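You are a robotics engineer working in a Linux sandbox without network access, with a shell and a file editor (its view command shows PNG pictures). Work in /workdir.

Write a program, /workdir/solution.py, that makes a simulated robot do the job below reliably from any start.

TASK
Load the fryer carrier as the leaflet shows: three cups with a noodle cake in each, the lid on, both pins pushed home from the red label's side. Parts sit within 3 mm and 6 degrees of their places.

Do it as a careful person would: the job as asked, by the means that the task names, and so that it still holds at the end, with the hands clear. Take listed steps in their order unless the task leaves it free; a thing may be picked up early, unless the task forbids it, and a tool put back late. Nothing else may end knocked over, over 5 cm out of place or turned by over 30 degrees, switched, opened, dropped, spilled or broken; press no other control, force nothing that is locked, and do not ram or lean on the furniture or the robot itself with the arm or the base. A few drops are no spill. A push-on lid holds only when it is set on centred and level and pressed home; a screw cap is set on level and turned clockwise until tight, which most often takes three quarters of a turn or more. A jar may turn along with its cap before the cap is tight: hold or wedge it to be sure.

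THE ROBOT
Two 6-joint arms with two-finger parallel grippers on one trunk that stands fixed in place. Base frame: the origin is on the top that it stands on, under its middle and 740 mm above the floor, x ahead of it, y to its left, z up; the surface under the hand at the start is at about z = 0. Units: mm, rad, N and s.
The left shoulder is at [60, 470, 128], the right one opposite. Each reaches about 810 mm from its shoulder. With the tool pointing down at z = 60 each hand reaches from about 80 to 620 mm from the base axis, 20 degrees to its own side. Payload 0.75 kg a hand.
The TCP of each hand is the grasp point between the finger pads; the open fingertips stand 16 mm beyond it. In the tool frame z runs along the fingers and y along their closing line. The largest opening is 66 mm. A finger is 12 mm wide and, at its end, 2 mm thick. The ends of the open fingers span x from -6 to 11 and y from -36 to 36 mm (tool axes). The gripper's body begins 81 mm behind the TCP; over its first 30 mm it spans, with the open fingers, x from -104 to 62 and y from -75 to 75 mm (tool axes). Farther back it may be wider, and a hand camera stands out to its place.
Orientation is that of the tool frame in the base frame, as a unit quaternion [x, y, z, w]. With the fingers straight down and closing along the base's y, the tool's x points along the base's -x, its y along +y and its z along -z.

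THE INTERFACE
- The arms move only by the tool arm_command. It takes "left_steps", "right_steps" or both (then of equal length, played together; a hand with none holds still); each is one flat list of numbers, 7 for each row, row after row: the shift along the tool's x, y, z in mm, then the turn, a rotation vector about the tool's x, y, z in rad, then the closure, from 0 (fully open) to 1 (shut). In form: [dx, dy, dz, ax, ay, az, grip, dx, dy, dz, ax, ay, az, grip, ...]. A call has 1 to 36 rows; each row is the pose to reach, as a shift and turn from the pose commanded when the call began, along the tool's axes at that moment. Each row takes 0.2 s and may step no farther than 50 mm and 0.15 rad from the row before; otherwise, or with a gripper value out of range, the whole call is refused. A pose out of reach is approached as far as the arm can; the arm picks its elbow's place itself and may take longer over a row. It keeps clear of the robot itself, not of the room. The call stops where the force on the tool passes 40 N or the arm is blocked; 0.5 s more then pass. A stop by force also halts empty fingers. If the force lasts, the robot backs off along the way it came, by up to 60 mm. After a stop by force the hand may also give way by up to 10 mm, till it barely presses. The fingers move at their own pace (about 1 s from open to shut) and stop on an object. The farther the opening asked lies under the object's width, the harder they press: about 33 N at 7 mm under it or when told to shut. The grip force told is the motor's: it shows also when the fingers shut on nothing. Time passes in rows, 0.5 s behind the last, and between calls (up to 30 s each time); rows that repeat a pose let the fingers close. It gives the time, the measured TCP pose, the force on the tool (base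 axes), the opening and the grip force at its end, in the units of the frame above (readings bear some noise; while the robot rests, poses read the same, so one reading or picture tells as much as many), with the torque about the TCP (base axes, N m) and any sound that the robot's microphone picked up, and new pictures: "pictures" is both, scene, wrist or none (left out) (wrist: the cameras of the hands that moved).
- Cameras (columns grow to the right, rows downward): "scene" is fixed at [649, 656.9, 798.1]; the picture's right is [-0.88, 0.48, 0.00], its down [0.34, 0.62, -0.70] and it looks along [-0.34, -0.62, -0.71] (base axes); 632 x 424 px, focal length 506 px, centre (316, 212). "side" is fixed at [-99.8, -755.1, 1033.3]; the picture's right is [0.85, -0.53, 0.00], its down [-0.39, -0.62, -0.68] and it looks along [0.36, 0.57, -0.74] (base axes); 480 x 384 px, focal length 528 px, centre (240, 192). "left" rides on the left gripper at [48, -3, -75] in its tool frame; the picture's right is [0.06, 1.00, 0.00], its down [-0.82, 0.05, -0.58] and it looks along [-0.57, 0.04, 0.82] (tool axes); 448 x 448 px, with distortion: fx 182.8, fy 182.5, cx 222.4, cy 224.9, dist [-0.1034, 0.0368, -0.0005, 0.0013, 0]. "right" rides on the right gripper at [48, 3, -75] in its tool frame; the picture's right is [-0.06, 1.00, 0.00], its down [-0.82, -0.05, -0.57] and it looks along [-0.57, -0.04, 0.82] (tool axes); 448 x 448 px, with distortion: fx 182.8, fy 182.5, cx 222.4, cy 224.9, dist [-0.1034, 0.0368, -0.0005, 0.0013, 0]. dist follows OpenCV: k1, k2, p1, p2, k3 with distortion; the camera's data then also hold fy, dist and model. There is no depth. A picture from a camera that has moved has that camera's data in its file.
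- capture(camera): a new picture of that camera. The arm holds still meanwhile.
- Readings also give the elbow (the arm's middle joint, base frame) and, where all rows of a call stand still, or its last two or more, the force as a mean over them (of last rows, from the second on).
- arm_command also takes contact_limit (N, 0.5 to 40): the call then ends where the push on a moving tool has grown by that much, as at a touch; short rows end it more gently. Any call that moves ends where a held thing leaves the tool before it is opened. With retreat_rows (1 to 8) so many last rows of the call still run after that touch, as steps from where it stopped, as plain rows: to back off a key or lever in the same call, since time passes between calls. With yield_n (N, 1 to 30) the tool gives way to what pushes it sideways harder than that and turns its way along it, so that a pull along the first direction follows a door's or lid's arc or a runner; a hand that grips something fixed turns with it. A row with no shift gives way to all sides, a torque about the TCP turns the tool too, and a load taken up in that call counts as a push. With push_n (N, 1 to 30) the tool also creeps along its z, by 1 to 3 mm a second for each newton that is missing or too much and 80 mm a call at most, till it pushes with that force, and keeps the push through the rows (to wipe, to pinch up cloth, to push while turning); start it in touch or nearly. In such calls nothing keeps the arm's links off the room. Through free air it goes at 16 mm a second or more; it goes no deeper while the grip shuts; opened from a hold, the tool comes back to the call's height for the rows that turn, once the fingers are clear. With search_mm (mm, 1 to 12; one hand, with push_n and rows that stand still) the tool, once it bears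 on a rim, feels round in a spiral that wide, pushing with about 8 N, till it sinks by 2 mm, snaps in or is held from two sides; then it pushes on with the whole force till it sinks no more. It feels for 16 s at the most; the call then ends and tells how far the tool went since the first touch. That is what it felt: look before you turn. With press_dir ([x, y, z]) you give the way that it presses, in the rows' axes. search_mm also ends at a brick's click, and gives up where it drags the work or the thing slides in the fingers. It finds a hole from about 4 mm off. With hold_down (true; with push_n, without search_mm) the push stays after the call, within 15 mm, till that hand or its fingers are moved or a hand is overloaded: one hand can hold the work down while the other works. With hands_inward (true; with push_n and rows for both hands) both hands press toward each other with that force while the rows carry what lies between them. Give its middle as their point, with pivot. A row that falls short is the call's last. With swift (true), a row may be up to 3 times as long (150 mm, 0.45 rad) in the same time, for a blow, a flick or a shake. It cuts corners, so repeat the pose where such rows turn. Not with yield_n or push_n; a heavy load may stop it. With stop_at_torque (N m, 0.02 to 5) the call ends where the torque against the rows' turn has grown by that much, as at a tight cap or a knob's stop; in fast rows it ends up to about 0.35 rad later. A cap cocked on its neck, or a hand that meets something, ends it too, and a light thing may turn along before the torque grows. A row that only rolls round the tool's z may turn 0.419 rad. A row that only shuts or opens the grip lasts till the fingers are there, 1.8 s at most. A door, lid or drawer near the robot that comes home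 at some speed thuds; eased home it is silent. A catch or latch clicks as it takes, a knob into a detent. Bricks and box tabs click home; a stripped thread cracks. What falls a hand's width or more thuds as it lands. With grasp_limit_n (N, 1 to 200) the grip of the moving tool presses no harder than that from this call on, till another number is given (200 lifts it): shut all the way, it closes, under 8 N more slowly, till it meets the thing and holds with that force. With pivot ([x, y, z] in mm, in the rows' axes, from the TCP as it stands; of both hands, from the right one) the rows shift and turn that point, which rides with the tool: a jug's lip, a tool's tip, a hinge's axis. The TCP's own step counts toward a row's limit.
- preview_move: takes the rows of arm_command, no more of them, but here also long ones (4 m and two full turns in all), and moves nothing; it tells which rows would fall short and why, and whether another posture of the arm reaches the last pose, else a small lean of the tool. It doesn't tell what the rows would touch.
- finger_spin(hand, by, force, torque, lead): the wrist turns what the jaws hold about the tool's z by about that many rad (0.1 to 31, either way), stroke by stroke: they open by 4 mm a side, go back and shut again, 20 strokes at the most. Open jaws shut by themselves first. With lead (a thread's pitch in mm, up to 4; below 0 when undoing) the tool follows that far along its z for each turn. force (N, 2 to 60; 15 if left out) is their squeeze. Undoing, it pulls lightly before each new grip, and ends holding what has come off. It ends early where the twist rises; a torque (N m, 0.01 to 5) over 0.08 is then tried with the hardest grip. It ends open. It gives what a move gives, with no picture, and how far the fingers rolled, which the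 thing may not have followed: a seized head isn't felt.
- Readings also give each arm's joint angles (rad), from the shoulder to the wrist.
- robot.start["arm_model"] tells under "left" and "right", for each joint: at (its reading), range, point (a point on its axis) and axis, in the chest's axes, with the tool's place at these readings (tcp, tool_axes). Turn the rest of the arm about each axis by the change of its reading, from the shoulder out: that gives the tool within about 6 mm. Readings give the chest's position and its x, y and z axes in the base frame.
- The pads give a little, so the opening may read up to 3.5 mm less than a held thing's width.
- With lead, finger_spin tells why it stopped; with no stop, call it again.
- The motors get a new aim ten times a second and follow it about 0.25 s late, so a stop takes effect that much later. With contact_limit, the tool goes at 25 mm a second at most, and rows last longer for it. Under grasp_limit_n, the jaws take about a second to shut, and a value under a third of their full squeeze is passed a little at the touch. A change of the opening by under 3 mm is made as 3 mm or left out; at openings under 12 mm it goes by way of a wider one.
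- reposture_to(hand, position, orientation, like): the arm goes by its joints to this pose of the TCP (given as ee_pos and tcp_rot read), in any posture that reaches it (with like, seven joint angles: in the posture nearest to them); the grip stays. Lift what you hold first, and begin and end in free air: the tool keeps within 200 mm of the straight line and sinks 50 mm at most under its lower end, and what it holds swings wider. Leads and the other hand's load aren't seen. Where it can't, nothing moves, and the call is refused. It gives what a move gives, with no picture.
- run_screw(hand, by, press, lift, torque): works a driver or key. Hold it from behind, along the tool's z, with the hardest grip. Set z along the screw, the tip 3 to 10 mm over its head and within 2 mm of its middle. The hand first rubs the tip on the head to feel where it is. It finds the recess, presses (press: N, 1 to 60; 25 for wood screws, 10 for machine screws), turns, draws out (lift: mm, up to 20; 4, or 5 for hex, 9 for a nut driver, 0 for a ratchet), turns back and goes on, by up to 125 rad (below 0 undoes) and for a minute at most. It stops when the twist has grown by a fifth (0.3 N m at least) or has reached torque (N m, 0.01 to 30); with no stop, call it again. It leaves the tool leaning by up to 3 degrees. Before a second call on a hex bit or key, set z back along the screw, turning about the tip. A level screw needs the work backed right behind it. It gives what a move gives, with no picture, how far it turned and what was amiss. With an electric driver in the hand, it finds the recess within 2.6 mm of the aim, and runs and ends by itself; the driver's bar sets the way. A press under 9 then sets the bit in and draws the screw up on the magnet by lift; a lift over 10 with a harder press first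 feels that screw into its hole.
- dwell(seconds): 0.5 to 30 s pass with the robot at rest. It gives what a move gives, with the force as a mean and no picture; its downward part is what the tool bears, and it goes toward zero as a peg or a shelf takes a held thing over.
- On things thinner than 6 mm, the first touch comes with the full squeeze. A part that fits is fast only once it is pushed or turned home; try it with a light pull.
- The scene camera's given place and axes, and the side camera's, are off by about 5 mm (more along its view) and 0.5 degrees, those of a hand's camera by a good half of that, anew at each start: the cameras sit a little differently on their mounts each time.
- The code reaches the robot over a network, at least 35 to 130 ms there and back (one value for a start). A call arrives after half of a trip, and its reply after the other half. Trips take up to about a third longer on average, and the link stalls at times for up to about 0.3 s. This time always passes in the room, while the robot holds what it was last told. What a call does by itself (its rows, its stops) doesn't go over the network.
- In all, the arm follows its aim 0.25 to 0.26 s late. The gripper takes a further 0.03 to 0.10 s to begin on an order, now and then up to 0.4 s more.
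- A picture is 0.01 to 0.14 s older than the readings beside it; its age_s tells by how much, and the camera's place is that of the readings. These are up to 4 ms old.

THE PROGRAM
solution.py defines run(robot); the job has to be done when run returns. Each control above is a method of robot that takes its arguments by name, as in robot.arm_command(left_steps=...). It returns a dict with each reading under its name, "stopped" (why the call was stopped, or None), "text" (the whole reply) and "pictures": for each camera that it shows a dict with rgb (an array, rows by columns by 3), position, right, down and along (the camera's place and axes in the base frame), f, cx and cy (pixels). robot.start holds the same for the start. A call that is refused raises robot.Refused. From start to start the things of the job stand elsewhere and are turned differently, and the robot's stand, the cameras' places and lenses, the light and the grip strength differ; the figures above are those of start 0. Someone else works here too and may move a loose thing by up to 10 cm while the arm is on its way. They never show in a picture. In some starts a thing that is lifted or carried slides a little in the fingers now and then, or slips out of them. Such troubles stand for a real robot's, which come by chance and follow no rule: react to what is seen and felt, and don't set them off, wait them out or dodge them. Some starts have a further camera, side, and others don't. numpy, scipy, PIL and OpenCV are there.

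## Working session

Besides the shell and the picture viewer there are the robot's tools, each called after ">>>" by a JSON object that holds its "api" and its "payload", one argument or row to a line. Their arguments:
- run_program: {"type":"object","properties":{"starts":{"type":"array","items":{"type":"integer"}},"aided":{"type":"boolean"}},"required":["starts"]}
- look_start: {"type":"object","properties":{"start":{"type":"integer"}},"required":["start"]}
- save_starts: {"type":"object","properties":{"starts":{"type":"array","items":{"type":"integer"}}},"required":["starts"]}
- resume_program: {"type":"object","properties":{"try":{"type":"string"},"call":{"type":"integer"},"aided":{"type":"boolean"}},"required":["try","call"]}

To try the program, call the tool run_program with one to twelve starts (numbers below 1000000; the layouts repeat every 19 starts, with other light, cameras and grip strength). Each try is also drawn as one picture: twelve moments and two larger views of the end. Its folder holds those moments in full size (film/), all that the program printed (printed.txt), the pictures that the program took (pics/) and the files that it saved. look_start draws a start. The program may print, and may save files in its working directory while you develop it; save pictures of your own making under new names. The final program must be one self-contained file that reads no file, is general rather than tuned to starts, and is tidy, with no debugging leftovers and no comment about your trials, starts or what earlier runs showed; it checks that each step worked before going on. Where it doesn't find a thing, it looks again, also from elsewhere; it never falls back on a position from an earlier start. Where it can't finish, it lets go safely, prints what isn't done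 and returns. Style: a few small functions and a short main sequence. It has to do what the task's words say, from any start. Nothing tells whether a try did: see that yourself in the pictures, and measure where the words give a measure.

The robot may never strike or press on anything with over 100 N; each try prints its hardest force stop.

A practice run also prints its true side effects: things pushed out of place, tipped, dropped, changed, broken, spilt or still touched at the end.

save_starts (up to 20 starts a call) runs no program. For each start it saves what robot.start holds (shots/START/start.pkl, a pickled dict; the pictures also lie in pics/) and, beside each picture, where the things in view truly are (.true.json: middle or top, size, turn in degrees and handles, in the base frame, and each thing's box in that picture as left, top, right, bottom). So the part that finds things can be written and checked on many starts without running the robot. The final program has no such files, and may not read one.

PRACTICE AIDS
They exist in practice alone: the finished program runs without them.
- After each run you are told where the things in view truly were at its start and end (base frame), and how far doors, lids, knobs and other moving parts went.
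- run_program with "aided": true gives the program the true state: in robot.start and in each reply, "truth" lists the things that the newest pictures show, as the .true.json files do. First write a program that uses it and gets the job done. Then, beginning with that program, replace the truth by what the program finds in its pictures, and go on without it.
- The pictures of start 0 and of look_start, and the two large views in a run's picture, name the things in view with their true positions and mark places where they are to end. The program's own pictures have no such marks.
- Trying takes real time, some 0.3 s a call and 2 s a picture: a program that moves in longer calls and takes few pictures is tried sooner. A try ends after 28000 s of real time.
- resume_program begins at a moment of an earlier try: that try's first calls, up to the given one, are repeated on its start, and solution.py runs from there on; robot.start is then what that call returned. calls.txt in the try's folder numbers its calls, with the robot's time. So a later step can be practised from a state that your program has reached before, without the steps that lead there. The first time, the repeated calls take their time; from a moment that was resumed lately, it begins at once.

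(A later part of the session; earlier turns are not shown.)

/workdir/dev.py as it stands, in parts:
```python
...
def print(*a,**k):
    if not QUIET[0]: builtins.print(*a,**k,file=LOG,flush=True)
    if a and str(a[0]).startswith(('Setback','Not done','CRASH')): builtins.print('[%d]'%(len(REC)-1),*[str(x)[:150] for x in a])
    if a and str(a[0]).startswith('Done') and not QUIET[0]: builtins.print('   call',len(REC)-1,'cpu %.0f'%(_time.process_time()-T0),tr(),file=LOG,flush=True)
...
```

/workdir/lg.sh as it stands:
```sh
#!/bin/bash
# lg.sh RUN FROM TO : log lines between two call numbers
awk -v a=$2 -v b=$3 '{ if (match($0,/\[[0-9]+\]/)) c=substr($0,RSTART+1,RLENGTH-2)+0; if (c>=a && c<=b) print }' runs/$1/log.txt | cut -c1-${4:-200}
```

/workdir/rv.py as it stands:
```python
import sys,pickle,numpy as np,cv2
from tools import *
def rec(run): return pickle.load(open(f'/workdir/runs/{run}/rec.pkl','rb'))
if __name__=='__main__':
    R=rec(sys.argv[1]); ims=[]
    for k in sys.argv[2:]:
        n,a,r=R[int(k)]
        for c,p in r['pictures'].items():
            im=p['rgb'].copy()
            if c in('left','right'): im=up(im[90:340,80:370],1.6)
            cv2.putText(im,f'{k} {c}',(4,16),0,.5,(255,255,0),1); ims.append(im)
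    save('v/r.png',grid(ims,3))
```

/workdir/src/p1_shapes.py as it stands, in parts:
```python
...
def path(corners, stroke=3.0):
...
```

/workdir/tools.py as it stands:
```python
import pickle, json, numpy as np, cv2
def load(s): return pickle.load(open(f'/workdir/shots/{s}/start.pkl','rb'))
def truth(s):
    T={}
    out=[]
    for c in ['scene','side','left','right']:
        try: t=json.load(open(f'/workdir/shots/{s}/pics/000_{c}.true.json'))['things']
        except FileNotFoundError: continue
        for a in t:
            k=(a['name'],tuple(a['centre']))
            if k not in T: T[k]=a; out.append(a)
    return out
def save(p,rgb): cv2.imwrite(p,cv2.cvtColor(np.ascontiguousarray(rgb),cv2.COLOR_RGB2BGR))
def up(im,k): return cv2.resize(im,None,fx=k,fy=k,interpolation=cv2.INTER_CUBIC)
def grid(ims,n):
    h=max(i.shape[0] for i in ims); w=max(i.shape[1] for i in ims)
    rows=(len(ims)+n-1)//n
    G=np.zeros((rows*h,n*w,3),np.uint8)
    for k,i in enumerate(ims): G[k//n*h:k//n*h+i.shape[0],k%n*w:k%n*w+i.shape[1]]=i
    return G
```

```bash
cd /workdir && ./lg.sh 014_start73 385 470 165 | grep -v "^  fit.*lid" | cut -c1-330; python3 - <<'EOF'
from rv import rec
R=rec('014_start73')
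for k in range(388,470):
    t=R[k][2].get('truth')
    if t and R[k][2].get('pictures'): print(k,[(x['name'][-3:],x['centre'],x['yaw'],x['tilt']) for x in t if 'pin' in x['name'] and x['centre'][1]>100 or 'fryer' in x['name']])
EOF
```

```text
  fit 179 [386] obse pin 0.75 len 272 moved [ 0.8 -0.   0.7] [ 0.  -0.1 -0.9] at [ 73.3 296.9   9.7]
  settle True 1 [-0.1  0.  -0.8] [-0.2 -0.1 -0. ]
  lower [389] True 2 [ 0.2 -0.1  0.2] [ 0.3 -0.   0.1] [0.4, -0.9, 7.0]
  settle True 0 [ 0.2 -0.1  0.2] [ 0.3 -0.   0.1]
  fingers [390] left 0 17.5 31.2
  fit 180 [392] meas pin 0.70 len 204 moved [0.5 0.4 0.5] [ 0.6 -0.3  0.6] at [ 72.7 295.5  47.5]
  fit 181 [397] obse carrier 0.72 len 733 moved [-0.7 -0.7 -0.9] [0. 0. 0.] at [174.   99.4  -0.9]
  fingers [398] right 0 0.0 13.5
  settle True 1 [ 1.  -0.1 -1.5] [ 0.   0.1 -0.1]
  lower [402] True 2 [-1.2  0.1  0.9] [-0.  -0.1  0.1] [-0.2, -2.2, 6.4]
  fit 182 [405] meas pin 0.70 len 205 moved [ 0.4 -0.1 -0.5] [-0.2 -1.1 -1.1] at [116.1 216.1 151. ]
  fit 183 [405] obse carrier 0.66 len 393 moved [ 1.  -0.  -0.1] [ 0.  -0.  -0.1] at [175.6  99.8  -0.1]
  fit 184 [408] meas pin 0.66 len 209 moved [-0.2 -0.   0.1] [ 0.3 -0.5  0.3] at [119.3 215.3  67.6]
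  fit 185 [408] obse carrier 0.72 len 455 moved [ 0.3  0.2 -0.6] [ 0.2  0.  -0. ] at [175.8 100.   -0.6]
  settle True 7 [ 0.1 -0.2  0.3] [-0.1 -0.2  0.1]
  fit 186 [417] meas pin 0.68 len 189 moved [-0.2  0.   0.3] [0.2 2.8 0.1] at [132.  214.8  68.7]
  fit 187 [417] obse carrier 0.74 len 532 moved [ 0.2  0.3 -0.5] [ 0.1  0.  -0. ] at [175.9 100.   -0.5]
  fit 188 [419] meas pin 0.71 len 184 moved [-0.4  0.   0.6] [0.  2.2 0.1] at [132.7 214.7  68.7]
  fit 189 [419] obse carrier 0.74 len 565 moved [ 0.1 -0.3  0.4] [-0.  0.  0.] at [175.8  99.4   0.4]
  fit 190 [421] meas pin 0.74 len 176 moved [-0.5 -0.   0.6] [0.1 1.8 0.2] at [136.3 214.6  67.5]
  fit 191 [421] obse carrier 0.75 len 573 moved [ 0.3 -0.1  0.3] [0.  0.  0.1] at [176.1  99.5   0.3]
  fit 192 [423] meas pin 0.75 len 171 moved [-0.4 -0.   0.5] [0.1 1.6 0.2] at [138.4 214.9  66.9]
  fit 193 [423] obse carrier 0.73 len 613 moved [ 0.   0.5 -0.5] [ 0.2  0.  -0. ] at [175.8 100.1  -0.5]
  fit 194 [425] meas pin 0.75 len 162 moved [-0.2  0.   0.1] [0.2 1.9 0.4] at [141.8 214.4  67.4]
  fit 195 [425] obse carrier 0.73 len 502 moved [ 2.2 -0.1 -0. ] [ 0.   0.  -0.7] at [178.   99.5  -0. ]
  fit 196 [427] meas pin 0.74 len 154 moved [-0.3  0.   0.2] [ 0.1  2.  -0.2] at [147.4 214.9  67.5]
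  fit 197 [427] obse carrier 0.74 len 487 moved [ 3.2 -0.  -0.2] [-0.  -0.  -1.2] at [181.2  99.5  -0.2]
Setback: the pin doesn't go in
  pin_effort [0. 0. 0.] 10.5
  fit 198 [438] obse carrier 0.73 len 714 moved [-1.4 -0.1 -0.1] [0.1 0.1 0.1] at [179.7  99.3  -0.1]
  fingers [439] right 0 0.0 0.1
  settle True 1 [-0.2  1.2 -0.6] [ 0.2  0.1 -0.3]
  lower [443] True 2 [ 0.4 -0.1  0.8] [ 0.1 -0.1 -0. ] [1.9, 2.3, 6.9]
  fit 199 [446] meas pin 0.36 len 170 moved [ 0.4 -0.1  0.7] [ 0.3 -0.5 -0.1] at [126.6 219.4 153.3]
  fit 200 [446] meas pin 0.79 len 91 moved [-0.9  0.  -0.7] [ 2.2 21.1  0. ] at [125.4 219.5 151.9]
  fit 201 [446] obse carrier 0.70 len 580 moved [-0.2 -0.2 -0. ] [-0.1  0.   0.1] at [180.4  99.1  -0. ]
  fit 202 [449] meas pin 0.73 len 92 moved [-0.8 -0.   0.4] [ 0.   0.3 -0.1] at [128.5 215.9  68.2]
  fit 203 [449] obse carrier 0.73 len 615 moved [-0.3  0.4  0.4] [ 0.4 -0.1  0.1] at [180.1  99.6   0.4]
  settle True 1 [-1.  -0.   0.1] [-0.1  0.   0.1]
  fit 204 [452] meas pin 0.73 len 92 moved [-1.2 -0.   0.4] [-0.1  0.8 -0.4] at [137.1 216.9  67.1]
  fit 205 [452] obse carrier 0.74 len 636 moved [-0.2  0.3  0.2] [ 0.2 -0.   0.2] at [179.9  99.8   0.2]
  fit 206 [454] meas pin 0.76 len 97 moved [-0.7 -0.1  0.2] [-0.1  0.6 -0. ] at [141.  215.4  67.5]
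  fit 207 [454] obse carrier 0.73 len 577 moved [ 0.8 -0.3  0.4] [-0.1  0.  -0.1] at [180.7  99.3   0.4]
  fit 208 [456] meas pin 0.78 len 90 moved [-0.4 -0.1  0.1] [-0.1  0.9  0.1] at [143.2 215.6  67.7]
  fit 209 [456] obse carrier 0.72 len 583 moved [ 1.5 -0.2  0.2] [-0.1  0.  -0.4] at [181.6  99.3   0.2]
   [457] ['stopped in row 3 (right hand): the force on the tool passed its limit at 47 N (the readings are from after the stop); the commanded pose is now the measur
Setback: the left arm stopped in row 3 (right hand): the force on the tool passed its limit at 47 N (the readings are from after the stop); the commanded pose is now
   [460] ['stopped in row 3 (left hand): the held thing left the tool; the commanded pose is now the measured one']
Setback: the left arm stopped in row 3 (left hand): the held thing left the tool; the commanded pose is now the measured one
  fit 210 [465] obse pin 0.56 len 156 moved [-5.3 12.4  0.6] [ 0.   0.1 -2.3] at [ 22.7 332.4   9.6]
CONFIRM [465] pin True [ 28. 320.] [ 22.9 331.9] 28 err 95.0 29
  pin_effort [0. 0. 0.] 10.5
PICK [465] pin left cost 13.1 [ 22.8 331.8  20.8] pitch 0.25 [ 2.  -0.3  2.7 -0.2  1.   2.7]
  fit 211 [469] obse pin 0.12 len 222 moved [-7.1 12.3  0. ] [0.  0.  5.7] at [ 15.8 344.1   9. ]
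  fit 212 [469] obse pin 0.12 len 223 moved [-7.3 11.8  0. ] [0.  0.  7.1] at [ 15.5 343.6   9. ]
Setback: the pin is not where it was
392 [('ier', [248.0, 96.0, 43.0], -94.0, 0), ('pin', [83.0, 306.0, 47.0], -50.0, 0)]
397 [('ier', [248.0, 96.0, 43.0], -94.0, 0), ('pin', [321.0, 471.0, 212.0], -90.0, 15)]
405 [('ier', [248.0, 96.0, 43.0], -94.0, 0), ('pin', [131.0, 215.0, 151.0], -94.0, 1)]
408 [('ier', [248.0, 96.0, 43.0], -94.0, 0), ('pin', [134.0, 215.0, 67.0], -93.0, 2)]
417 [('ier', [248.0, 96.0, 43.0], -94.0, 0), ('pin', [147.0, 214.0, 68.0], -94.0, 3)]
419 [('ier', [248.0, 96.0, 43.0], -94.0, 0), ('pin', [148.0, 214.0, 67.0], -94.0, 1)]
421 [('ier', [248.0, 96.0, 43.0], -94.0, 0), ('pin', [152.0, 214.0, 66.0], -94.0, 3)]
423 [('ier', [248.0, 96.0, 43.0], -94.0, 0), ('pin', [154.0, 214.0, 66.0], -94.0, 3)]
425 [('ier', [250.0, 95.0, 43.0], -94.0, 0), ('pin', [158.0, 214.0, 66.0], -94.0, 3)]
427 [('ier', [253.0, 93.0, 43.0], -96.0, 0), ('pin', [163.0, 214.0, 66.0], -95.0, 3)]
430 [('ier', [253.0, 93.0, 43.0], -96.0, 0), ('pin', [154.0, 213.0, 187.0], -96.0, 19)]
435 [('ier', [253.0, 93.0, 43.0], -96.0, 0), ('pin', [154.0, 213.0, 187.0], -96.0, 19)]
438 [('ier', [253.0, 93.0, 43.0], -96.0, 0), ('pin', [316.0, 471.0, 202.0], -90.0, 44)]
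446 [('ier', [253.0, 93.0, 43.0], -96.0, 0), ('pin', [143.0, 218.0, 143.0], -96.0, 18)]
449 [('ier', [253.0, 93.0, 43.0], -96.0, 0), ('pin', [148.0, 214.0, 67.0], -96.0, 3)]
452 [('ier', [253.0, 93.0, 43.0], -96.0, 0), ('pin', [158.0, 215.0, 66.0], -97.0, 3)]
454 [('ier', [253.0, 93.0, 43.0], -96.0, 0), ('pin', [162.0, 214.0, 66.0], -96.0, 4)]
456 [('ier', [254.0, 92.0, 43.0], -96.0, 0), ('pin', [165.0, 214.0, 66.0], -96.0, 4)]
465 [('ier', [182.0, 132.0, 43.0], -90.0, 0), ('pin', [79.0, 245.0, 61.0], -91.0, 16)]
469 [('ier', [182.0, 132.0, 43.0], -90.0, 0), ('pin', [79.0, 245.0, 61.0], -91.0, 16)]
```

```bash
cd /workdir && cat > pins.py <<'EOF'
import sys,glob,pickle,os,numpy as np
for d in sorted(sum([glob.glob('/workdir/runs/'+a) for a in sys.argv[1:]],[])):
    if not os.path.exists(d+'/rec.pkl'): continue
    R=pickle.load(open(d+'/rec.pkl','rb')); last=None; o=[]
    for k,(n,a,r) in enumerate(R):
        if n=='arm_command': last=r
        if n!='capture' or a['camera'] not in('left','right') or not r.get('truth') or not last: continue
        side=a['camera']
        if not 14<last[side+'_finger_gap']<20: continue
        T=r['truth']; c=[t for t in T if 'fryer' in t['name']]
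        if not c: continue
        c=c[0]; an=np.radians(c['yaw']+90); M=np.array([[np.cos(an),np.sin(an)],[-np.sin(an),np.cos(an)]])
        for t in T:
            if 'pin' in t['name'] and 55<t['centre'][2]<80 and np.linalg.norm(np.array(t['centre'])-last[side+'_ee_pos'])<45:
                p=M@(np.array(t['centre'][:2])-c['centre'][:2])+(74.5,0); F=M@np.array(last[side+'_force'][:2])
                dep=p[0]+29+8
                if dep<-7: o.append('\n   [%d] %s y%+d:'%(k,side[0],p[1]))
                o.append('%.0f(z%d t%d F%.0f,%.0f)'%(dep,t['centre'][2],t['tilt'],-F[0],last[side+'_force'][2]))
    print(os.path.basename(d),' '.join(o))
EOF
python3 pins.py '010*' '011*' '014*'
```

```text
010_start0 
   [293] r y-111: -14(z66 t2 F-0,4) -0(z70 t0 F9,-2) 4(z68 t3 F10,2) 6(z68 t2 F12,2) 10(z67 t2 F13,4) 16(z67 t1 F14,0) 22(z67 t2 F12,2) 
   [363] l y+114: -10(z65 t2 F0,5) 2(z67 t0 F6,-1) 8(z67 t2 F10,1) 12(z67 t1 F10,2) 16(z67 t1 F11,0) 22(z67 t0 F12,2)
011_start20 
   [372] r y-110: -13(z66 t1 F-1,4) -0(z69 t1 F6,-4) 4(z68 t2 F5,1) 7(z67 t1 F9,-0) 11(z67 t1 F10,-2) 16(z67 t1 F10,-1) 24(z67 t0 F12,-0) 
   [440] l y+112: -10(z64 t3 F-0,4) 2(z68 t3 F12,-2) 4(z68 t3 F17,2) 9(z68 t2 F19,1) 16(z67 t0 F20,3) 22(z67 t0 F19,3)
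011_start21 
011_start22 
   [303] r y-111: -11(z63 t2 F-1,3) 0(z62 t2 F9,-1) 0(z64 t2 F11,-8) 0(z65 t2 F9,-4) -7(z65 t1 F1,5) 4(z67 t1 F10,0) 9(z66 t1 F12,3) 10(z66 t2 F13,4) 12(z66 t2 F12,9) 15(z66 t2 F11,4) 16(z66 t2 F14,10) 17(z66 t2 F14,11) 23(z67 t2 F11,9) 30(z67 t2 F17,10) 
   [450] l y+111: -13(z67 t1 F-1,4) 1(z68 t1 F9,-3) 3(z68 t2 F13,-1) 6(z67 t2 F16,0) 9(z67 t1 F18,1) 14(z67 t1 F19,1) 20(z67 t0 F15,2)
011_start24 
   [305] r y-110: -10(z66 t2 F-1,5) 2(z69 t2 F9,-2) 5(z68 t2 F14,2) 9(z67 t1 F15,2) 15(z67 t0 F15,-1) 20(z67 t0 F15,0) 
   [370] l y+113: -9(z63 t2 F-2,5) 2(z67 t2 F10,-2) 4(z67 t1 F14,1) 10(z67 t1 F11,2) 15(z67 t1 F15,0) 20(z67 t1 F15,-0) 27(z67 t1 F14,0)
011_start25 
   [293] r y-109: -11(z61 t3 F10,1) 2(z67 t2 F15,-0) 7(z68 t2 F18,-1) 14(z68 t2 F17,-1) 24(z67 t0 F20,0)
011_start26 
011_start27 
011_start30 
   [311] r y-111: -12(z65 t1 F-0,4) -1(z66 t3 F5,-2) 2(z68 t3 F7,-0) 7(z68 t2 F8,3) 13(z67 t1 F10,3) 19(z67 t0 F10,2) 25(z67 t1 F10,1) 
   [378] l y+114: -9(z61 t2 F-0,4) 2(z67 t2 F10,-0) 4(z67 t2 F14,1) 10(z67 t1 F9,2) 14(z68 t2 F15,1) 21(z67 t0 F14,2) 27(z67 t0 F14,2)
014_start58 
   [324] r y-114: -12(z67 t5 F-0,4) -0(z69 t7 F8,-3) -0(z68 t10 F-0,1) -0(z68 t13 F-3,-2) 1(z70 t14 F6,-2) 1(z71 t14 F6,0) 0(z66 t15 F1,1) 3(z72 t17 F4,-2) 3(z72 t17 F6,3) 10(z72 t26 F2,7) 17(z75 t28 F5,1) 19(z76 t29 F1,2) 20(z76 t30 F8,13) 
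   [415] r y-113: -8(z67 t178 F0,3) 3(z68 t178 F9,-3) 5(z68 t178 F8,-4) 9(z67 t179 F-3,-2) 8(z69 t174 F12,-3) 12(z69 t174 F15,-2) 11(z69 t174 F20,-3) 12(z69 t174 F20,-2) 14(z69 t175 F22,-1) 16(z68 t176 F14,1) 17(z68 t177 F23,-6) 17(z68 t177 F24,-7) 19(z68 t177 F7,4) 
   [496] l y+112: -8(z66 t3 F-0,4) 4(z68 t5 F14,-2) 4(z68 t5 F16,3) 8(z67 t2 F17,4) 12(z67 t0 F18,3) 18(z67 t0 F19,5) 22(z67 t1 F20,7)
014_start59 
014_start73 
   [315] r y-111: -9(z67 t5 F-1,4) 0(z72 t4 F3,-3) 0(z70 t2 F5,6) 2(z66 t1 F1,4) -1(z69 t1 F3,-2) 3(z68 t1 F4,-3) 7(z67 t1 F5,-0) 9(z66 t2 F4,-3) 11(z67 t2 F8,-12) 12(z67 t2 F10,-13) 13(z67 t2 F6,-12) 17(z67 t1 F10,-12) 17(z68 t3 F11,-8) 18(z68 t4 F13,-5) 18(z68 t4 F14,-2) 
   [408] l y+110: -11(z67 t2 F1,5) 3(z68 t3 F4,-1) 4(z67 t1 F1,3) 8(z66 t3 F4,4) 9(z66 t3 F9,5) 11(z66 t3 F13,10) 9(z66 t3 F13,6) -6(z67 t3 F2,5) 4(z66 t3 F10,-4) 8(z66 t4 F5,-1) 10(z66 t4 F15,7)
```

```bash
cd /workdir && wc -l src/*.py dev.py && cat build.sh && cat src/p0_geometry.py src/p1_shapes.py
```

```text
   84 src/p0_geometry.py
  202 src/p1_shapes.py
  191 src/p2_view.py
   72 src/p3_belief.py
  179 src/p4_arm.py
  166 src/p5_cell.py
  126 src/p6_search.py
  215 src/p7_moves.py
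  316 src/p8_job.py
  112 dev.py
 1663 total
#!/bin/bash
cd /workdir; cat src/p*.py "$@" > solution.py; python3 -c "import ast;ast.parse(open('solution.py').read())"
"""Load the fryer carrier: three cups, a cake in each, the lid, both pins.

Every part is a wire model that is fitted to the edges in the pictures. The fits feed one
Kalman filter, which holds the parts' places and the errors of the arms and their cameras.
Units are mm and rad; poses are 4 x 4 matrices.
"""
import collections
import copy
import functools
import itertools

import cv2
import numpy as np
from numpy.linalg import inv, norm
from scipy.ndimage import maximum_filter
from scipy.spatial.distance import cdist
from scipy.spatial.transform import Rotation

RANDOM = np.random.default_rng(0)


class Setback(Exception):
    """A step did not work out."""


# ---------------------------------------------------------------- poses

def frame(shift=(0, 0, 0), turn=(0, 0, 0)):
    pose = np.eye(4)
    pose[:3, :3] = cv2.Rodrigues(np.array(turn, float))[0]
    pose[:3, 3] = shift
    return pose


def flat(x, y, z=0, yaw=0):
    return frame((x, y, z), (0, 0, yaw))


def twist(step):
    return frame(step[:3], step[3:])


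def turn_of(pose):
    return Rotation.from_matrix(pose[:3, :3]).as_rotvec()


def step_of(pose):
    return np.r_[pose[:3, 3], turn_of(pose)]


def gap_between(pose, start):
    """Shift and turn from start to pose, in the outer frame's axes."""
    return np.r_[pose[:3, 3] - start[:3, 3], turn_of(pose @ inv(start))]


def carry(pose, points):
    return np.asarray(points) @ pose[:3, :3].T + pose[:3, 3]


def raised(pose, height):
    return flat(0, 0, height) @ pose


def yaw_of(pose):
    return np.arctan2(pose[1, 0], pose[0, 0])


def spread(shift, degrees):
    """Covariance of a pose that is unsure by so many mm and degrees along and about each axis."""
    return np.diag(np.r_[np.broadcast_to(shift, 3), np.radians(np.broadcast_to(degrees, 3))] ** 2)


def moved_spread(pose, cov):
    """A covariance of steps in a thing's own frame, as one of steps in the outer frame."""
    turn = pose[:3, :3]
    change = np.block([[turn, np.cross(pose[:3, 3], turn.T).T], [np.zeros((3, 3)), turn]])
    return change @ cov @ change.T


def hand_down(point, yaw, pitch=0):
    """Fingers down at a point, the camera looking along yaw, the tips swung forward by pitch."""
    return flat(*point, yaw) @ frame(turn=(0, np.pi - pitch, 0))


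# ---------------------------------------------------------------- shapes
# An outline is an array of short strokes: the middle of each, then its direction times its length.

WELLS, POSTS = (-68, 0, 68), (-112, 112)
FLOOR, DECK, POST_TOP, HOLE = 7.6, 23, 79.4, 67.5
CUP_HEIGHT, CAKE_HEIGHT, PIN_HEAD, PIN_TIP = 46, 36, 12, 46
RIM, SHANK = FLOOR + CUP_HEIGHT, PIN_TIP - PIN_HEAD
FINGER = np.array([(15.4, 20.9, -23.4), (8.4, 0.27, 16.1), (-1.55, 0.07, 15.4), (-27, 7.1, -53.9)])


def path(corners, stroke=3.0):
    parts = []
    for a, b in itertools.pairwise(np.array(corners, float)):
        count = max(1, round(norm(b - a) / stroke))
        middles = a + np.outer((np.arange(count) + 0.5) / count, b - a)
        parts.append(np.c_[middles, np.tile((b - a) / count, (count, 1))])
    return np.vstack(parts)


def rectangle(x, y, z, half_x, half_y, stroke=3.0):
    signs = ((1, 1), (1, -1), (-1, -1), (-1, 1), (1, 1))
    return path([(x + a * half_x, y + b * half_y, z) for a, b in signs], stroke)


def circle(centre, radius, axis=(0, 0, 1), count=56):
    u = np.cross(axis, (0, 1, 0)) / norm(axis)
    v = np.cross(axis, u) / norm(axis)
    angle = np.arange(count)[:, None] * 2 * np.pi / count
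    return np.c_[centre + radius * (np.cos(angle) * u + np.sin(angle) * v),
                 2 * np.pi * radius / count * (np.cos(angle) * v - np.sin(angle) * u)]


def flanks(a, b, radius, eye, end_radius=None):
    """The two lines that bound a rod as seen from eye."""
    a, b = np.array(a, float), np.array(b, float)
    axis = (b - a) / norm(b - a)
    toward = eye - a - axis * ((eye - a) @ axis)
    cos = min(radius / norm(toward), 0.99)
    toward /= norm(toward)
    sides = [cos * toward + s * np.sqrt(1 - cos ** 2) * np.cross(axis, toward) for s in (-1, 1)]
    return np.vstack([path([a + radius * s, b + (end_radius or radius) * s], 2.5) for s in sides])


def rod(a, b, radius, eye):
    parts = [flanks(a, b, radius, eye)]
    for end, outward in ((a, np.subtract(a, b)), (b, np.subtract(b, a))):
        rim = circle(np.array(end), radius, outward, round(2 * radius))
        sight = eye - rim[:, :3]
        parts.append(rim[(sight @ outward > 0) | ((sight * (rim[:, :3] - end)).sum(1) > 0)])
    return np.vstack(parts)


def block(x, y, half_x, half_y, low, high):
    return (x - half_x, y - half_y, low), (x + half_x, y + half_y, high)


def drum(radius, low, high, x=0, y=0):
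    return [block(x, y, radius * np.cos(a), radius * np.sin(a), low, high) for a in (0.3, 0.62, 0.95, 1.27)]


def hidden(points, eye, blocks, margin):
    """Which points have one of the blocks, grown by margin, between them and the eye."""
    blocks = np.array(blocks, float)[:, :, None]
    sight = eye - points + 1e-9
    a, b = (blocks[:, 0] - margin - points) / sight, (blocks[:, 1] + margin - points) / sight
    enter, leave = np.minimum(a, b).max(2), np.maximum(a, b).min(2)
    return ((leave > np.maximum(enter, 0)) & (enter < 1)).any(0)


def distance_to(points, blocks, axes=3):
    """How far each point lies from the nearest block; with two axes, as seen from above."""
    points, blocks = points[:, :axes], np.array(blocks, float)[:, :, None, :axes]
    beyond = np.maximum(blocks[:, 0] - points, points - blocks[:, 1])
    return (norm(np.maximum(beyond, 0), axis=2) + np.minimum(beyond.max(2), 0)).min(0)


def corners_of(blocks, spacing=35):
    grids = [itertools.product(*[np.linspace(a, b, int((b - a) / spacing) + 2) for a, b in zip(*one)])
             for one in blocks]
    return np.array([point for grid in grids for point in grid])


def unhidden(outline, eye, blocks):
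    return outline[~hidden(outline[:, :3], eye, blocks, -0.15)]


CARRIER_BODY = [block(0, 0, 42, 130, FLOOR - 3, FLOOR), block(0, 0, 42, 104.2, FLOOR, DECK),
                *[block(0, y, 8, 8, FLOOR, POST_TOP - 4.2) for y in POSTS],
                *[block(0, y, 5.1, 5.1, FLOOR, POST_TOP) for y in POSTS]]
CARRIER_HANDLE = [block(80, 0, 38, 42, 10, 35), block(133, 0, 22, 12, 27, 67), block(170, 0, 20, 12, 48, 86)]
KNOB = [block(0, 0, 7.7, 28.7, 4, 31)]
HAND = [block(0, 0, 12, 25, -20, 16), block(0, 0, 28, 45, -81, -20), block(0, 0, 65, 75, -220, -81)]


def carrier_outline(eye):
    """x runs from the label's side to the handle, y along the wells."""
    plate = rectangle(0, 0, FLOOR, 42, 130)
    parts = [plate[abs(plate[:, 1]) > 104], rectangle(0, 0, DECK, 42, 104.2),
             rod((116.4, 0, 38), (183.3, 0, 75.7), 12.1, eye)]
    parts += [circle(np.array((0, y, DECK)), 28.6) for y in WELLS]
    for y in POSTS:
        side = np.sign(y)
        parts += [rectangle(0, y, POST_TOP, 5.1, 5.1, 2), rectangle(0, y, POST_TOP - 4.2, 8, 8, 2),
                  flanks((42, 40 * side, 13), (73.5, 40 * side, 13), 2, eye),
                  flanks((73.5, 40 * side, 13), (116.4, 12 * side, 38), 2, eye)]
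        for x in (-8, 8):
            parts.append(circle(np.array((x, y, HOLE)), 3.3, (1, 0, 0), 14))
            parts += [path([(x, y + d, FLOOR), (x, y + d, POST_TOP - 4.2)]) for d in (-8, 8)]
    return unhidden(np.vstack(parts), eye, CARRIER_BODY)


def cup_outline(eye):
    top = np.array((0, 0, CUP_HEIGHT))
    foot, floor = circle(np.array((0, 0, 1.5)), 27.3), circle(np.array((0, 0, 3.5)), 24.8)
    through_top = floor[:, :2] + (eye[:2] - floor[:, :2]) * (CUP_HEIGHT - 3.5) / (eye[2] - 3.5)
    parts = [circle(top, 28.1), circle(top, 25.8), floor[norm(through_top, axis=1) < 24.5],
             foot[(foot[:, :2] * (eye[:2] - foot[:, :2])).sum(1) > 0]]
    if norm(eye[:2]) > 35:
        parts.append(flanks((0, 0, 3), (0, 0, 42), 28.1, eye))
    return np.vstack(parts)


def cake_outline(eye):
    """Only what bounds the cake against its ground: it has no sharp edges of its own."""
    top, foot = circle(np.array((0, 0, 32)), 23), circle(np.array((0, 0, 2.5)), 21)
    facing = (top[:, :2] * (eye[:2] - top[:, :2])).sum(1) > 0
    sides = [flanks((0, 0, 2.5), (0, 0, 32), 21, eye, 23)] if facing.any() else []
    return np.vstack([top[~facing], foot[facing], *sides])


def lid_outline(eye):
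    """y runs along the lid."""
    parts = [rectangle(0, 0, 4, 31.9, 129), rectangle(0, 0, 4, 24.6, 93.8), rectangle(0, 0, 31, 7.7, 28.7, 2),
             rectangle(0, 0, 5.5, 7.7, 28.7, 2), *[rectangle(0, y, 4, 9, 9, 2) for y in POSTS]]
    parts += [path([(x, y, 5.5), (x, y, 31)]) for x in (-7.7, 7.7) for y in (-28.7, 28.7)]
    return unhidden(np.vstack(parts), eye, KNOB)


def pin_outline(eye):
    """x runs from the middle of the eight-sided head to the tip."""
    angle = np.pi / 8 + np.arange(9) * np.pi / 4
    corner = 9.6 * np.c_[0 * angle, np.cos(angle), np.sin(angle)]
    facing = ((eye - corner[:8]) * (corner[:8] + corner[1:])).sum(1) > 0
    half = np.array((PIN_HEAD - 0.3, 0, 0))
    shank = np.vstack([flanks(half, (PIN_TIP - 5, 0, 0), 2.7, eye),
                       flanks((PIN_TIP - 5, 0, 0), (PIN_TIP, 0, 0), 2.7, eye, 0.8),
                       path([(PIN_TIP, -0.8, 0), (PIN_TIP, 0.8, 0)])])
    parts = [unhidden(shank, eye, [block(0, 0, PIN_HEAD, 8, -8, 8)])]
    for k in range(8):
        if facing[k] or facing[k - 1]:
            parts.append(path([corner[k] - half, corner[k] + half], 2.5))
        parts += [path(corner[k:k + 2] + s * half, 2.5) for s in (-1, 1) if facing[k] != (s * eye[0] > PIN_HEAD)]
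    return np.vstack(parts)


def dish_outline(eye):
    return rectangle(0, 0, 16, 124, 94, 6)


def leaflet_outline(eye):
    return path([(-96, -210, 0), (-96, 210, 0), (39, 210, 265), (39, -210, 265), (-96, -210, 0)], 8)


def finger_outline(gap):
    ridge, tip, heel, root = FINGER
    one = path([0.6 * ridge + 0.4 * tip, tip, heel, 0.15 * heel + 0.85 * root], 1.5) + (0, gap / 2, 0, 0, 0, 0)
    return np.vstack([one, one * (1, -1, 1, 1, -1, 1)])


@functools.cache
def hand_points(gap):
    """Points on the outside of the gripper, in its tool frame."""
    ridge, tip, heel, root = FINGER
    rims = path([(27, 30, -50), ridge, (11, 2.5, 16), (-6, 2.5, 16), (-12, 20, -23), (-27, 30, -54)], 8)
    one = np.vstack([rims, path([(25, 7, -45), tip, heel, root], 8)])[:, :3] + (0, gap / 2, 0)
    body = corners_of([((-104, -75, -111), (62, 75, -81)), ((30, -22, -95), (70, 22, -65))], 22)
    return np.vstack([one, one * (1, -1, 1), body])


class Kind:
    """A sort of thing. It looks the same at so many turns round its upright; mark is a point of its colour."""

    def __init__(self, name, outline, blocks, turns, mark=(0, 0, 0), colour=None, rest=0.0):
        self.name, self.outline, self.blocks, self.turns = name, outline, blocks, turns
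        self.mark, self.colour, self.rest = np.array(mark, float), colour, rest
        self.layer = "yellow" if outline is cake_outline else "plain"
        self.points = corners_of(blocks)
        self.radius = norm(self.points, axis=1).max()


ROUND = 24
CARRIER = Kind("carrier", carrier_outline, CARRIER_BODY + CARRIER_HANDLE, 1, (150, 0, 57), "red")
CUP = Kind("cup", cup_outline, drum(28, 0, CUP_HEIGHT), ROUND)
CAKE = Kind("cake", cake_outline, drum(22.5, 0, CAKE_HEIGHT), ROUND, (0, 0, 20), "yellow", 4)
LID = Kind("lid", lid_outline, KNOB + [block(0, 0, 32, 129, 0, 4)], 2, (0, 0, 22), "red")
PIN = Kind("pin", pin_outline, [block(0, 0, PIN_HEAD, 9, -9, 9), block(29, 0, 17, 2.7, -2.7, 2.7)], 1,
           colour="yellow", rest=9)
DISH = Kind("dish", dish_outline, [block(0, 0, 125, 95, 0, 3), *[block(x, 0, 3, 95, 0, 16) for x in (-122, 122)],
                                   *[block(0, y, 125, 3, 0, 16) for y in (-92, 92)]], 2)
LEAFLET = Kind("leaflet", leaflet_outline,
               [block(z / 3.9, 0, 96 - z / 3.9, 210, z, z + 27) for z in range(0, 260, 27)], 1)
```

```bash
cd /workdir && cat src/p2_view.py src/p3_belief.py
```

```text
# ---------------------------------------------------------------- pictures

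def given_pose(picture):
    pose = np.eye(4)
    pose[:3] = np.array([picture[key] for key in ("right", "down", "along", "position")]).T
    return twist(step_of(pose))


def white_balance(picture):
    """Gains that turn the table, the greenest of what a camera sees on its plane, into a set grey."""
    view = View(picture)
    points = carry(inv(view.given), [(x, y, 0) for x in range(100, 550, 10) for y in range(-450, 450, 10)])
    cells = view.cells(points[view.shows(points)])
    greenness = -view.lab()[cells][:, 1]
    return 165 / np.median(picture["rgb"][cells][greenness >= np.percentile(greenness, 60)], axis=0)


class View:
    """One picture, and fits of outlines to its edges. Poses here are in the camera's frame."""

    def __init__(self, picture, arm=None, gains=1.0, hands=()):
        self.picture, self.arm, self.hands, self.given = picture, arm, hands, given_pose(picture)
        self.size = np.array(picture["rgb"].shape[1::-1])
        self.gains = gains / max(np.max(gains), 1)
        self.joints = arm.joints if arm else None
        self.masked = self.finger_mask() if arm else np.zeros(self.size[::-1], bool)

    def camera(self, state=None):
        return self.arm.tool(self.joints, state) @ self.arm.mount(state) if self.arm else self.given

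    def project(self, points):
        lens = self.picture
        depth = np.maximum(points[..., 2], 1)
        x, y = points[..., 0] / depth, points[..., 1] / depth
        k1, k2, p1, p2 = (float(k) for k in lens.get("dist", np.zeros(5))[:4])
        r = np.minimum(x * x + y * y, 6)
        bulge = 1 + k1 * r + k2 * r * r
        u = lens["f"] * (x * bulge + 2 * p1 * x * y + p2 * (r + 2 * x * x)) + lens["cx"]
        v = lens.get("fy", lens["f"]) * (y * bulge + 2 * p2 * x * y + p1 * (r + 2 * y * y)) + lens["cy"]
        return np.stack([u, v], -1)

    def cells(self, points):
        """Rows and columns of the points' pixels; what is outside lands on the border."""
        pixel = np.clip(self.project(points) + 0.5, 0, self.size - 1).astype(int)
        return pixel[..., 1], pixel[..., 0]

    def shows(self, points):
        pixel = self.project(points)
        inside = (points[..., 2] > 15) & (pixel > 3).all(-1) & (pixel < self.size - 4).all(-1)
        return inside & ~self.masked[self.cells(points)]

    def finger_mask(self):
        mask = np.zeros(self.size[::-1], np.uint8)
        mask[340:] = 1
        ridge, tip, heel, root = FINGER
        blade = [tip, heel, root, (10, 40, -65), 1.4 * ridge - 0.4 * tip, tip]
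        knuckle = [root, (26, 7, -42), (26, 30, -42), (28, 33, -52), (25, 50, -65), root]
        for corners, side in itertools.product((blade, knuckle), (-1, 1)):
            points = (path(corners)[:, :3] + (0, self.arm.gap / 2, 0)) * (1, side, 1)
            pixels = self.project(carry(inv(self.arm.mount()), points))
            cv2.fillPoly(mask, [np.clip(pixels, -2000, 2000).astype(np.int32)], 1)
        return cv2.dilate(mask, np.ones((9, 9), np.uint8)) > 0

    def lab(self, gains=1.0):
        return cv2.cvtColor(np.float32(self.picture["rgb"] / 255 * gains), cv2.COLOR_RGB2Lab)

    def colour(self, name):
        """From 0 to 1: how yellow, as noodles and brass are, or how red each pixel is."""
        light, a, b = cv2.split(cv2.GaussianBlur(self.lab(self.gains), (0, 0), 0.7))
        strength = b - 0.6 * abs(a - 4) if name == "yellow" else 0.5 * (a - abs(b - 0.5 * a)) - 4
        return np.clip((strength / (light + 25) - 0.025) / 0.17, 0, 1)

    @functools.lru_cache(4)
    def gradients(self, layer):
        if layer == "yellow":
            solid = cv2.morphologyEx(self.colour(layer), cv2.MORPH_CLOSE, np.ones((5, 5), np.uint8))
            image = cv2.GaussianBlur(cv2.merge([solid * 30] * 3), (0, 0), 2)
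        else:
            image = cv2.GaussianBlur(self.lab() * np.float32([1, 2, 1.2]), (0, 0), 0.6)
        return [cv2.Sobel(image, cv2.CV_32F, k, 1 - k, scale=1 / 8) for k in (1, 0)]

    @functools.lru_cache(2)
    def edges(self, layer):
        """For each pixel and each of 12 directions: how much an edge runs through it."""
        gx, gy = self.gradients(layer)
        xx, xy, yy = (cv2.GaussianBlur(g.sum(2), (0, 0), 0.7) for g in (gx * gx, gx * gy, gy * gy))
        angle, size = np.arctan2(2 * xy, xx - yy) / 2, np.sqrt(np.hypot(xx - yy, 2 * xy))
        v, u = np.indices(size.shape, np.float32)
        beside = [cv2.remap(size, u + s * np.cos(angle), v + s * np.sin(angle), cv2.INTER_LINEAR) for s in (-1, 1)]
        edge = (size >= np.maximum(*beside)) * (size > 0.7) * ~self.masked * size ** 2 / (size ** 2 + 4)
        away = angle[..., None] - np.arange(12, dtype=np.float32) * np.pi / 12
        return edge[..., None] * np.exp(5 * np.cos(2 * away) - 5)

    @functools.lru_cache(4)
    def edge_map(self, layer, blur):
        """The same for edges that run nearby, beyond mere clutter."""
        near = np.tanh(cv2.GaussianBlur(self.edges(layer), (0, 0), blur) * 3 * blur)
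        near -= 0.7 * near.mean(2, keepdims=True) + 0.1
        near[self.masked] = near[[0, -1]] = near[:, [0, -1]] = 0
        return near

    def strokes(self, pose, outline):
        """The strokes in the picture: points, pixels, normals, lengths, and how a step moves them."""
        points = carry(pose, outline[:, :3])
        pixels = self.project(points)
        along = (self.project(points + 0.05 * outline[:, 3:] @ pose[:3, :3].T) - pixels) / 0.05
        lengths = norm(along, axis=1) + 1e-9
        normals = np.c_[-along[:, 1], along[:, 0]] / lengths[:, None]
        slope = np.stack([((self.project(points + 0.05 * e) - pixels) * normals).sum(1) / 0.05
                          for e in np.eye(3)], 1)
        return points, pixels, normals, np.minimum(lengths, 6), np.c_[slope, np.cross(points, slope)]

    def edges_across(self, layer, pixels, normals, span):
        """Offsets and strengths of the edges that each normal crosses."""
        offsets = np.arange(-span, span + 0.1, 0.5)
        across = 0
        for aside in (-1.2, 0, 1.2):
            at = (pixels + aside * normals[:, ::-1] * (1, -1))[:, None] + offsets[:, None] * normals[:, None]
            gx, gy = (cv2.remap(g, at.astype(np.float32), None, cv2.INTER_CUBIC) for g in self.gradients(layer))
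            across = across + (gx * normals[:, None, :1] + gy * normals[:, None, 1:]) / 3
        size = norm(across, axis=2)
        a, b, c = size[:, :-2], size[:, 1:-1], size[:, 2:]
        peak = (b > a) & (b >= c) & (b > 0.6)
        return offsets[1:-1] + peak * (a - c) / np.minimum(a - 2 * b + c, -1e-6) / 4, peak * b ** 2 / (b ** 2 + 4)

    def rough_poses(self, outline, layer, guess, cov):
        """The best few poses of a random search around the guess."""
        outline = outline[self.shows(carry(guess, outline[:, :3]))]
        if len(outline) < 10:
            return []
        points, _, normals, _, slopes = self.strokes(guess, outline[::1 + len(outline) // 220])
        direction = np.round(np.arctan2(normals[:, 1], normals[:, 0]) / np.pi * 12).astype(int) % 12
        motion, prior = slopes.T @ slopes / len(slopes), inv(cov)

        def merit(steps, blur):
            turned = points @ Rotation.from_rotvec(steps[:, 3:]).as_matrix().transpose(0, 2, 1)
            cells = self.cells((turned + steps[:, None, :3]).astype(np.float32))
            return self.edge_map(layer, blur)[(*cells, direction)].mean(1) - 0.004 * (steps @ prior * steps).sum(1)

        steps, seeds = RANDOM.multivariate_normal(np.zeros(6), cov, 3000), [np.zeros(6)]
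        for step in steps[np.argsort(-merit(steps, 4))[:300]]:
            if len(seeds) < 12 and all((step - seed) @ motion @ (step - seed) > 9 for seed in seeds):
                seeds.append(step)
        seeds = np.array(seeds)
        for blur in (4, 4, 2.5, 2.5, 2.5, 1.5, 1.5, 1.5):
            scatter = np.linalg.cholesky(inv(motion * 8 / blur ** 2 + 4 * prior))
            trials = seeds[:, None] + RANDOM.normal(size=(len(seeds), 50, 6)) @ scatter.T
            trials[:, 0] = seeds
            merits = merit(trials.reshape(-1, 6), blur).reshape(len(seeds), -1)
            seeds = trials[np.arange(len(seeds)), merits.argmax(1)]
        return [twist(seeds[k]) @ guess for k in np.argsort(-merits.max(1))[:3]]

    def polish(self, outline_at, layer, pose, guess, cov):
        fit, prior = Fit(guess), inv(cov)
        ragged = 2.2 * self.picture["f"] / norm(guess[:3, 3]) if layer == "yellow" else 0
        for blur in np.hypot((2, 1.4, 1, 0.8, 0.8), ragged):
            outline = outline_at(pose)
            outline = outline[self.shows(carry(pose, outline[:, :3]))]
            if len(outline) < 10:
                return Fit(guess)
            _, pixels, normals, lengths, slopes = self.strokes(pose, outline)
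            offsets, strengths = self.edges_across(layer, pixels, normals, int(3 * blur + 2))
            step, so_far = np.zeros(6), step_of(pose @ inv(guess))
            for _ in range(6):
                pull = strengths * np.exp(-0.5 * ((offsets - (slopes @ step)[:, None]) / blur) ** 2)
                total = pull.sum(1) + 1e-9
                support = total / (total + 0.25)
                weighed = slopes.T * support * lengths / (20 * blur ** 2)
                fit.information, evidence = weighed @ slopes, weighed @ ((pull * offsets).sum(1) / total)
                step = np.linalg.solve(4 * fit.information + prior, 4 * evidence - prior @ so_far)
            pose = twist(step) @ pose
        so_far = step_of(pose @ inv(guess))
        fit.pose, fit.evidence = pose, evidence - fit.information @ step
        fit.length, fit.score = lengths.sum(), support @ lengths / lengths.sum()
        fit.merit = fit.score - 0.004 * so_far @ prior @ so_far
        return fit

    def fit(self, outline_at, layer, guess, cov):
        """Fit an outline, given as a function of the pose, near a guess of known covariance."""
        starts = [guess] + self.rough_poses(outline_at(guess), layer, guess, cov)
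        return max((self.polish(outline_at, layer, pose, guess, cov) for pose in starts), key=lambda f: f.merit)


class Fit:
    """A fitted pose, the share of the outline that lies on edges, and what the edges tell of the pose."""

    def __init__(self, pose):
        self.pose, self.score, self.merit, self.length = pose, 0.0, -1.0, 0.0
        self.information, self.evidence = np.zeros((6, 6)), np.zeros(6)


# ---------------------------------------------------------------- what is known

class Belief:
    """A Kalman filter over the errors of the arms and the places of the things."""

    def __init__(self):
        self.state, self.cov = np.zeros(0), np.zeros((0, 0))

    def add(self, mean, deviation):
        slot = len(self.state) + np.arange(len(mean))
        self.state, self.cov = np.r_[self.state, mean], np.pad(self.cov, (0, len(mean)))
        self.loosen(slot, deviation)
        return slot

    def loosen(self, slot, deviation):
        self.cov[slot, slot] += np.square(deviation)

    def reset(self, slot, mean):
        self.state[slot] = mean
        self.cov[slot] = self.cov[:, slot] = 0

    def slopes(self, seen, slots, state):
        """How the pose that seen(state) predicts moves with the state."""
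        back, slopes = inv(seen(state)), np.zeros((6, len(state)))
        for k in slots:
            slopes[:, k] = step_of(seen(state + 1e-3 * (np.arange(len(state)) == k)) @ back) / 1e-3
        return slopes

    def expected_spread(self, seen, slots, noise):
        slopes = self.slopes(seen, slots, self.state)
        return slopes @ self.cov @ slopes.T + noise

    def learn(self, seen, slots, noise, fit):
        state = self.state
        for _ in range(3):
            slopes = self.slopes(seen, slots, state)
            expected = slopes @ self.cov @ slopes.T + noise
            surprise = step_of(fit.pose @ inv(seen(state))) + slopes @ (state - self.state)
            gain = self.cov @ slopes.T @ inv(fit.information @ expected + np.eye(6))
            state = self.state + gain @ (fit.information @ surprise + fit.evidence)
        cov = self.cov - gain @ fit.information @ slopes @ self.cov
        self.state, self.cov = state, (cov + cov.T) / 2


class Thing:
    """A thing that lies level on its own, rides in a hand, or sits in the carrier."""

    def __init__(self, belief, kind):
        self.belief, self.kind = belief, kind
        self.slot = belief.add(np.zeros(3), np.zeros(3))
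        self.found, self.holder, self.seat = False, None, None

    def put(self, pose, shift, degrees):
        self.found, self.holder, self.seat = True, None, None
        self.belief.reset(self.slot, (*pose[:2, 3], yaw_of(pose)))
        self.loosen(shift, degrees)

    def loosen(self, shift, degrees):
        self.belief.loosen(self.slot, (shift, shift, np.radians(degrees) * (self.kind.turns < ROUND)))

    def attach(self, holder, seat):
        self.found, self.holder, self.seat = True, holder, seat

    def lose(self):
        self.found, self.holder, self.seat = False, None, None

    def pose(self, state=None):
        if self.holder:
            return self.holder.pose() @ self.seat
        x, y, yaw = (self.belief.state if state is None else state)[self.slot]
        return flat(x, y, self.kind.rest, yaw)
```

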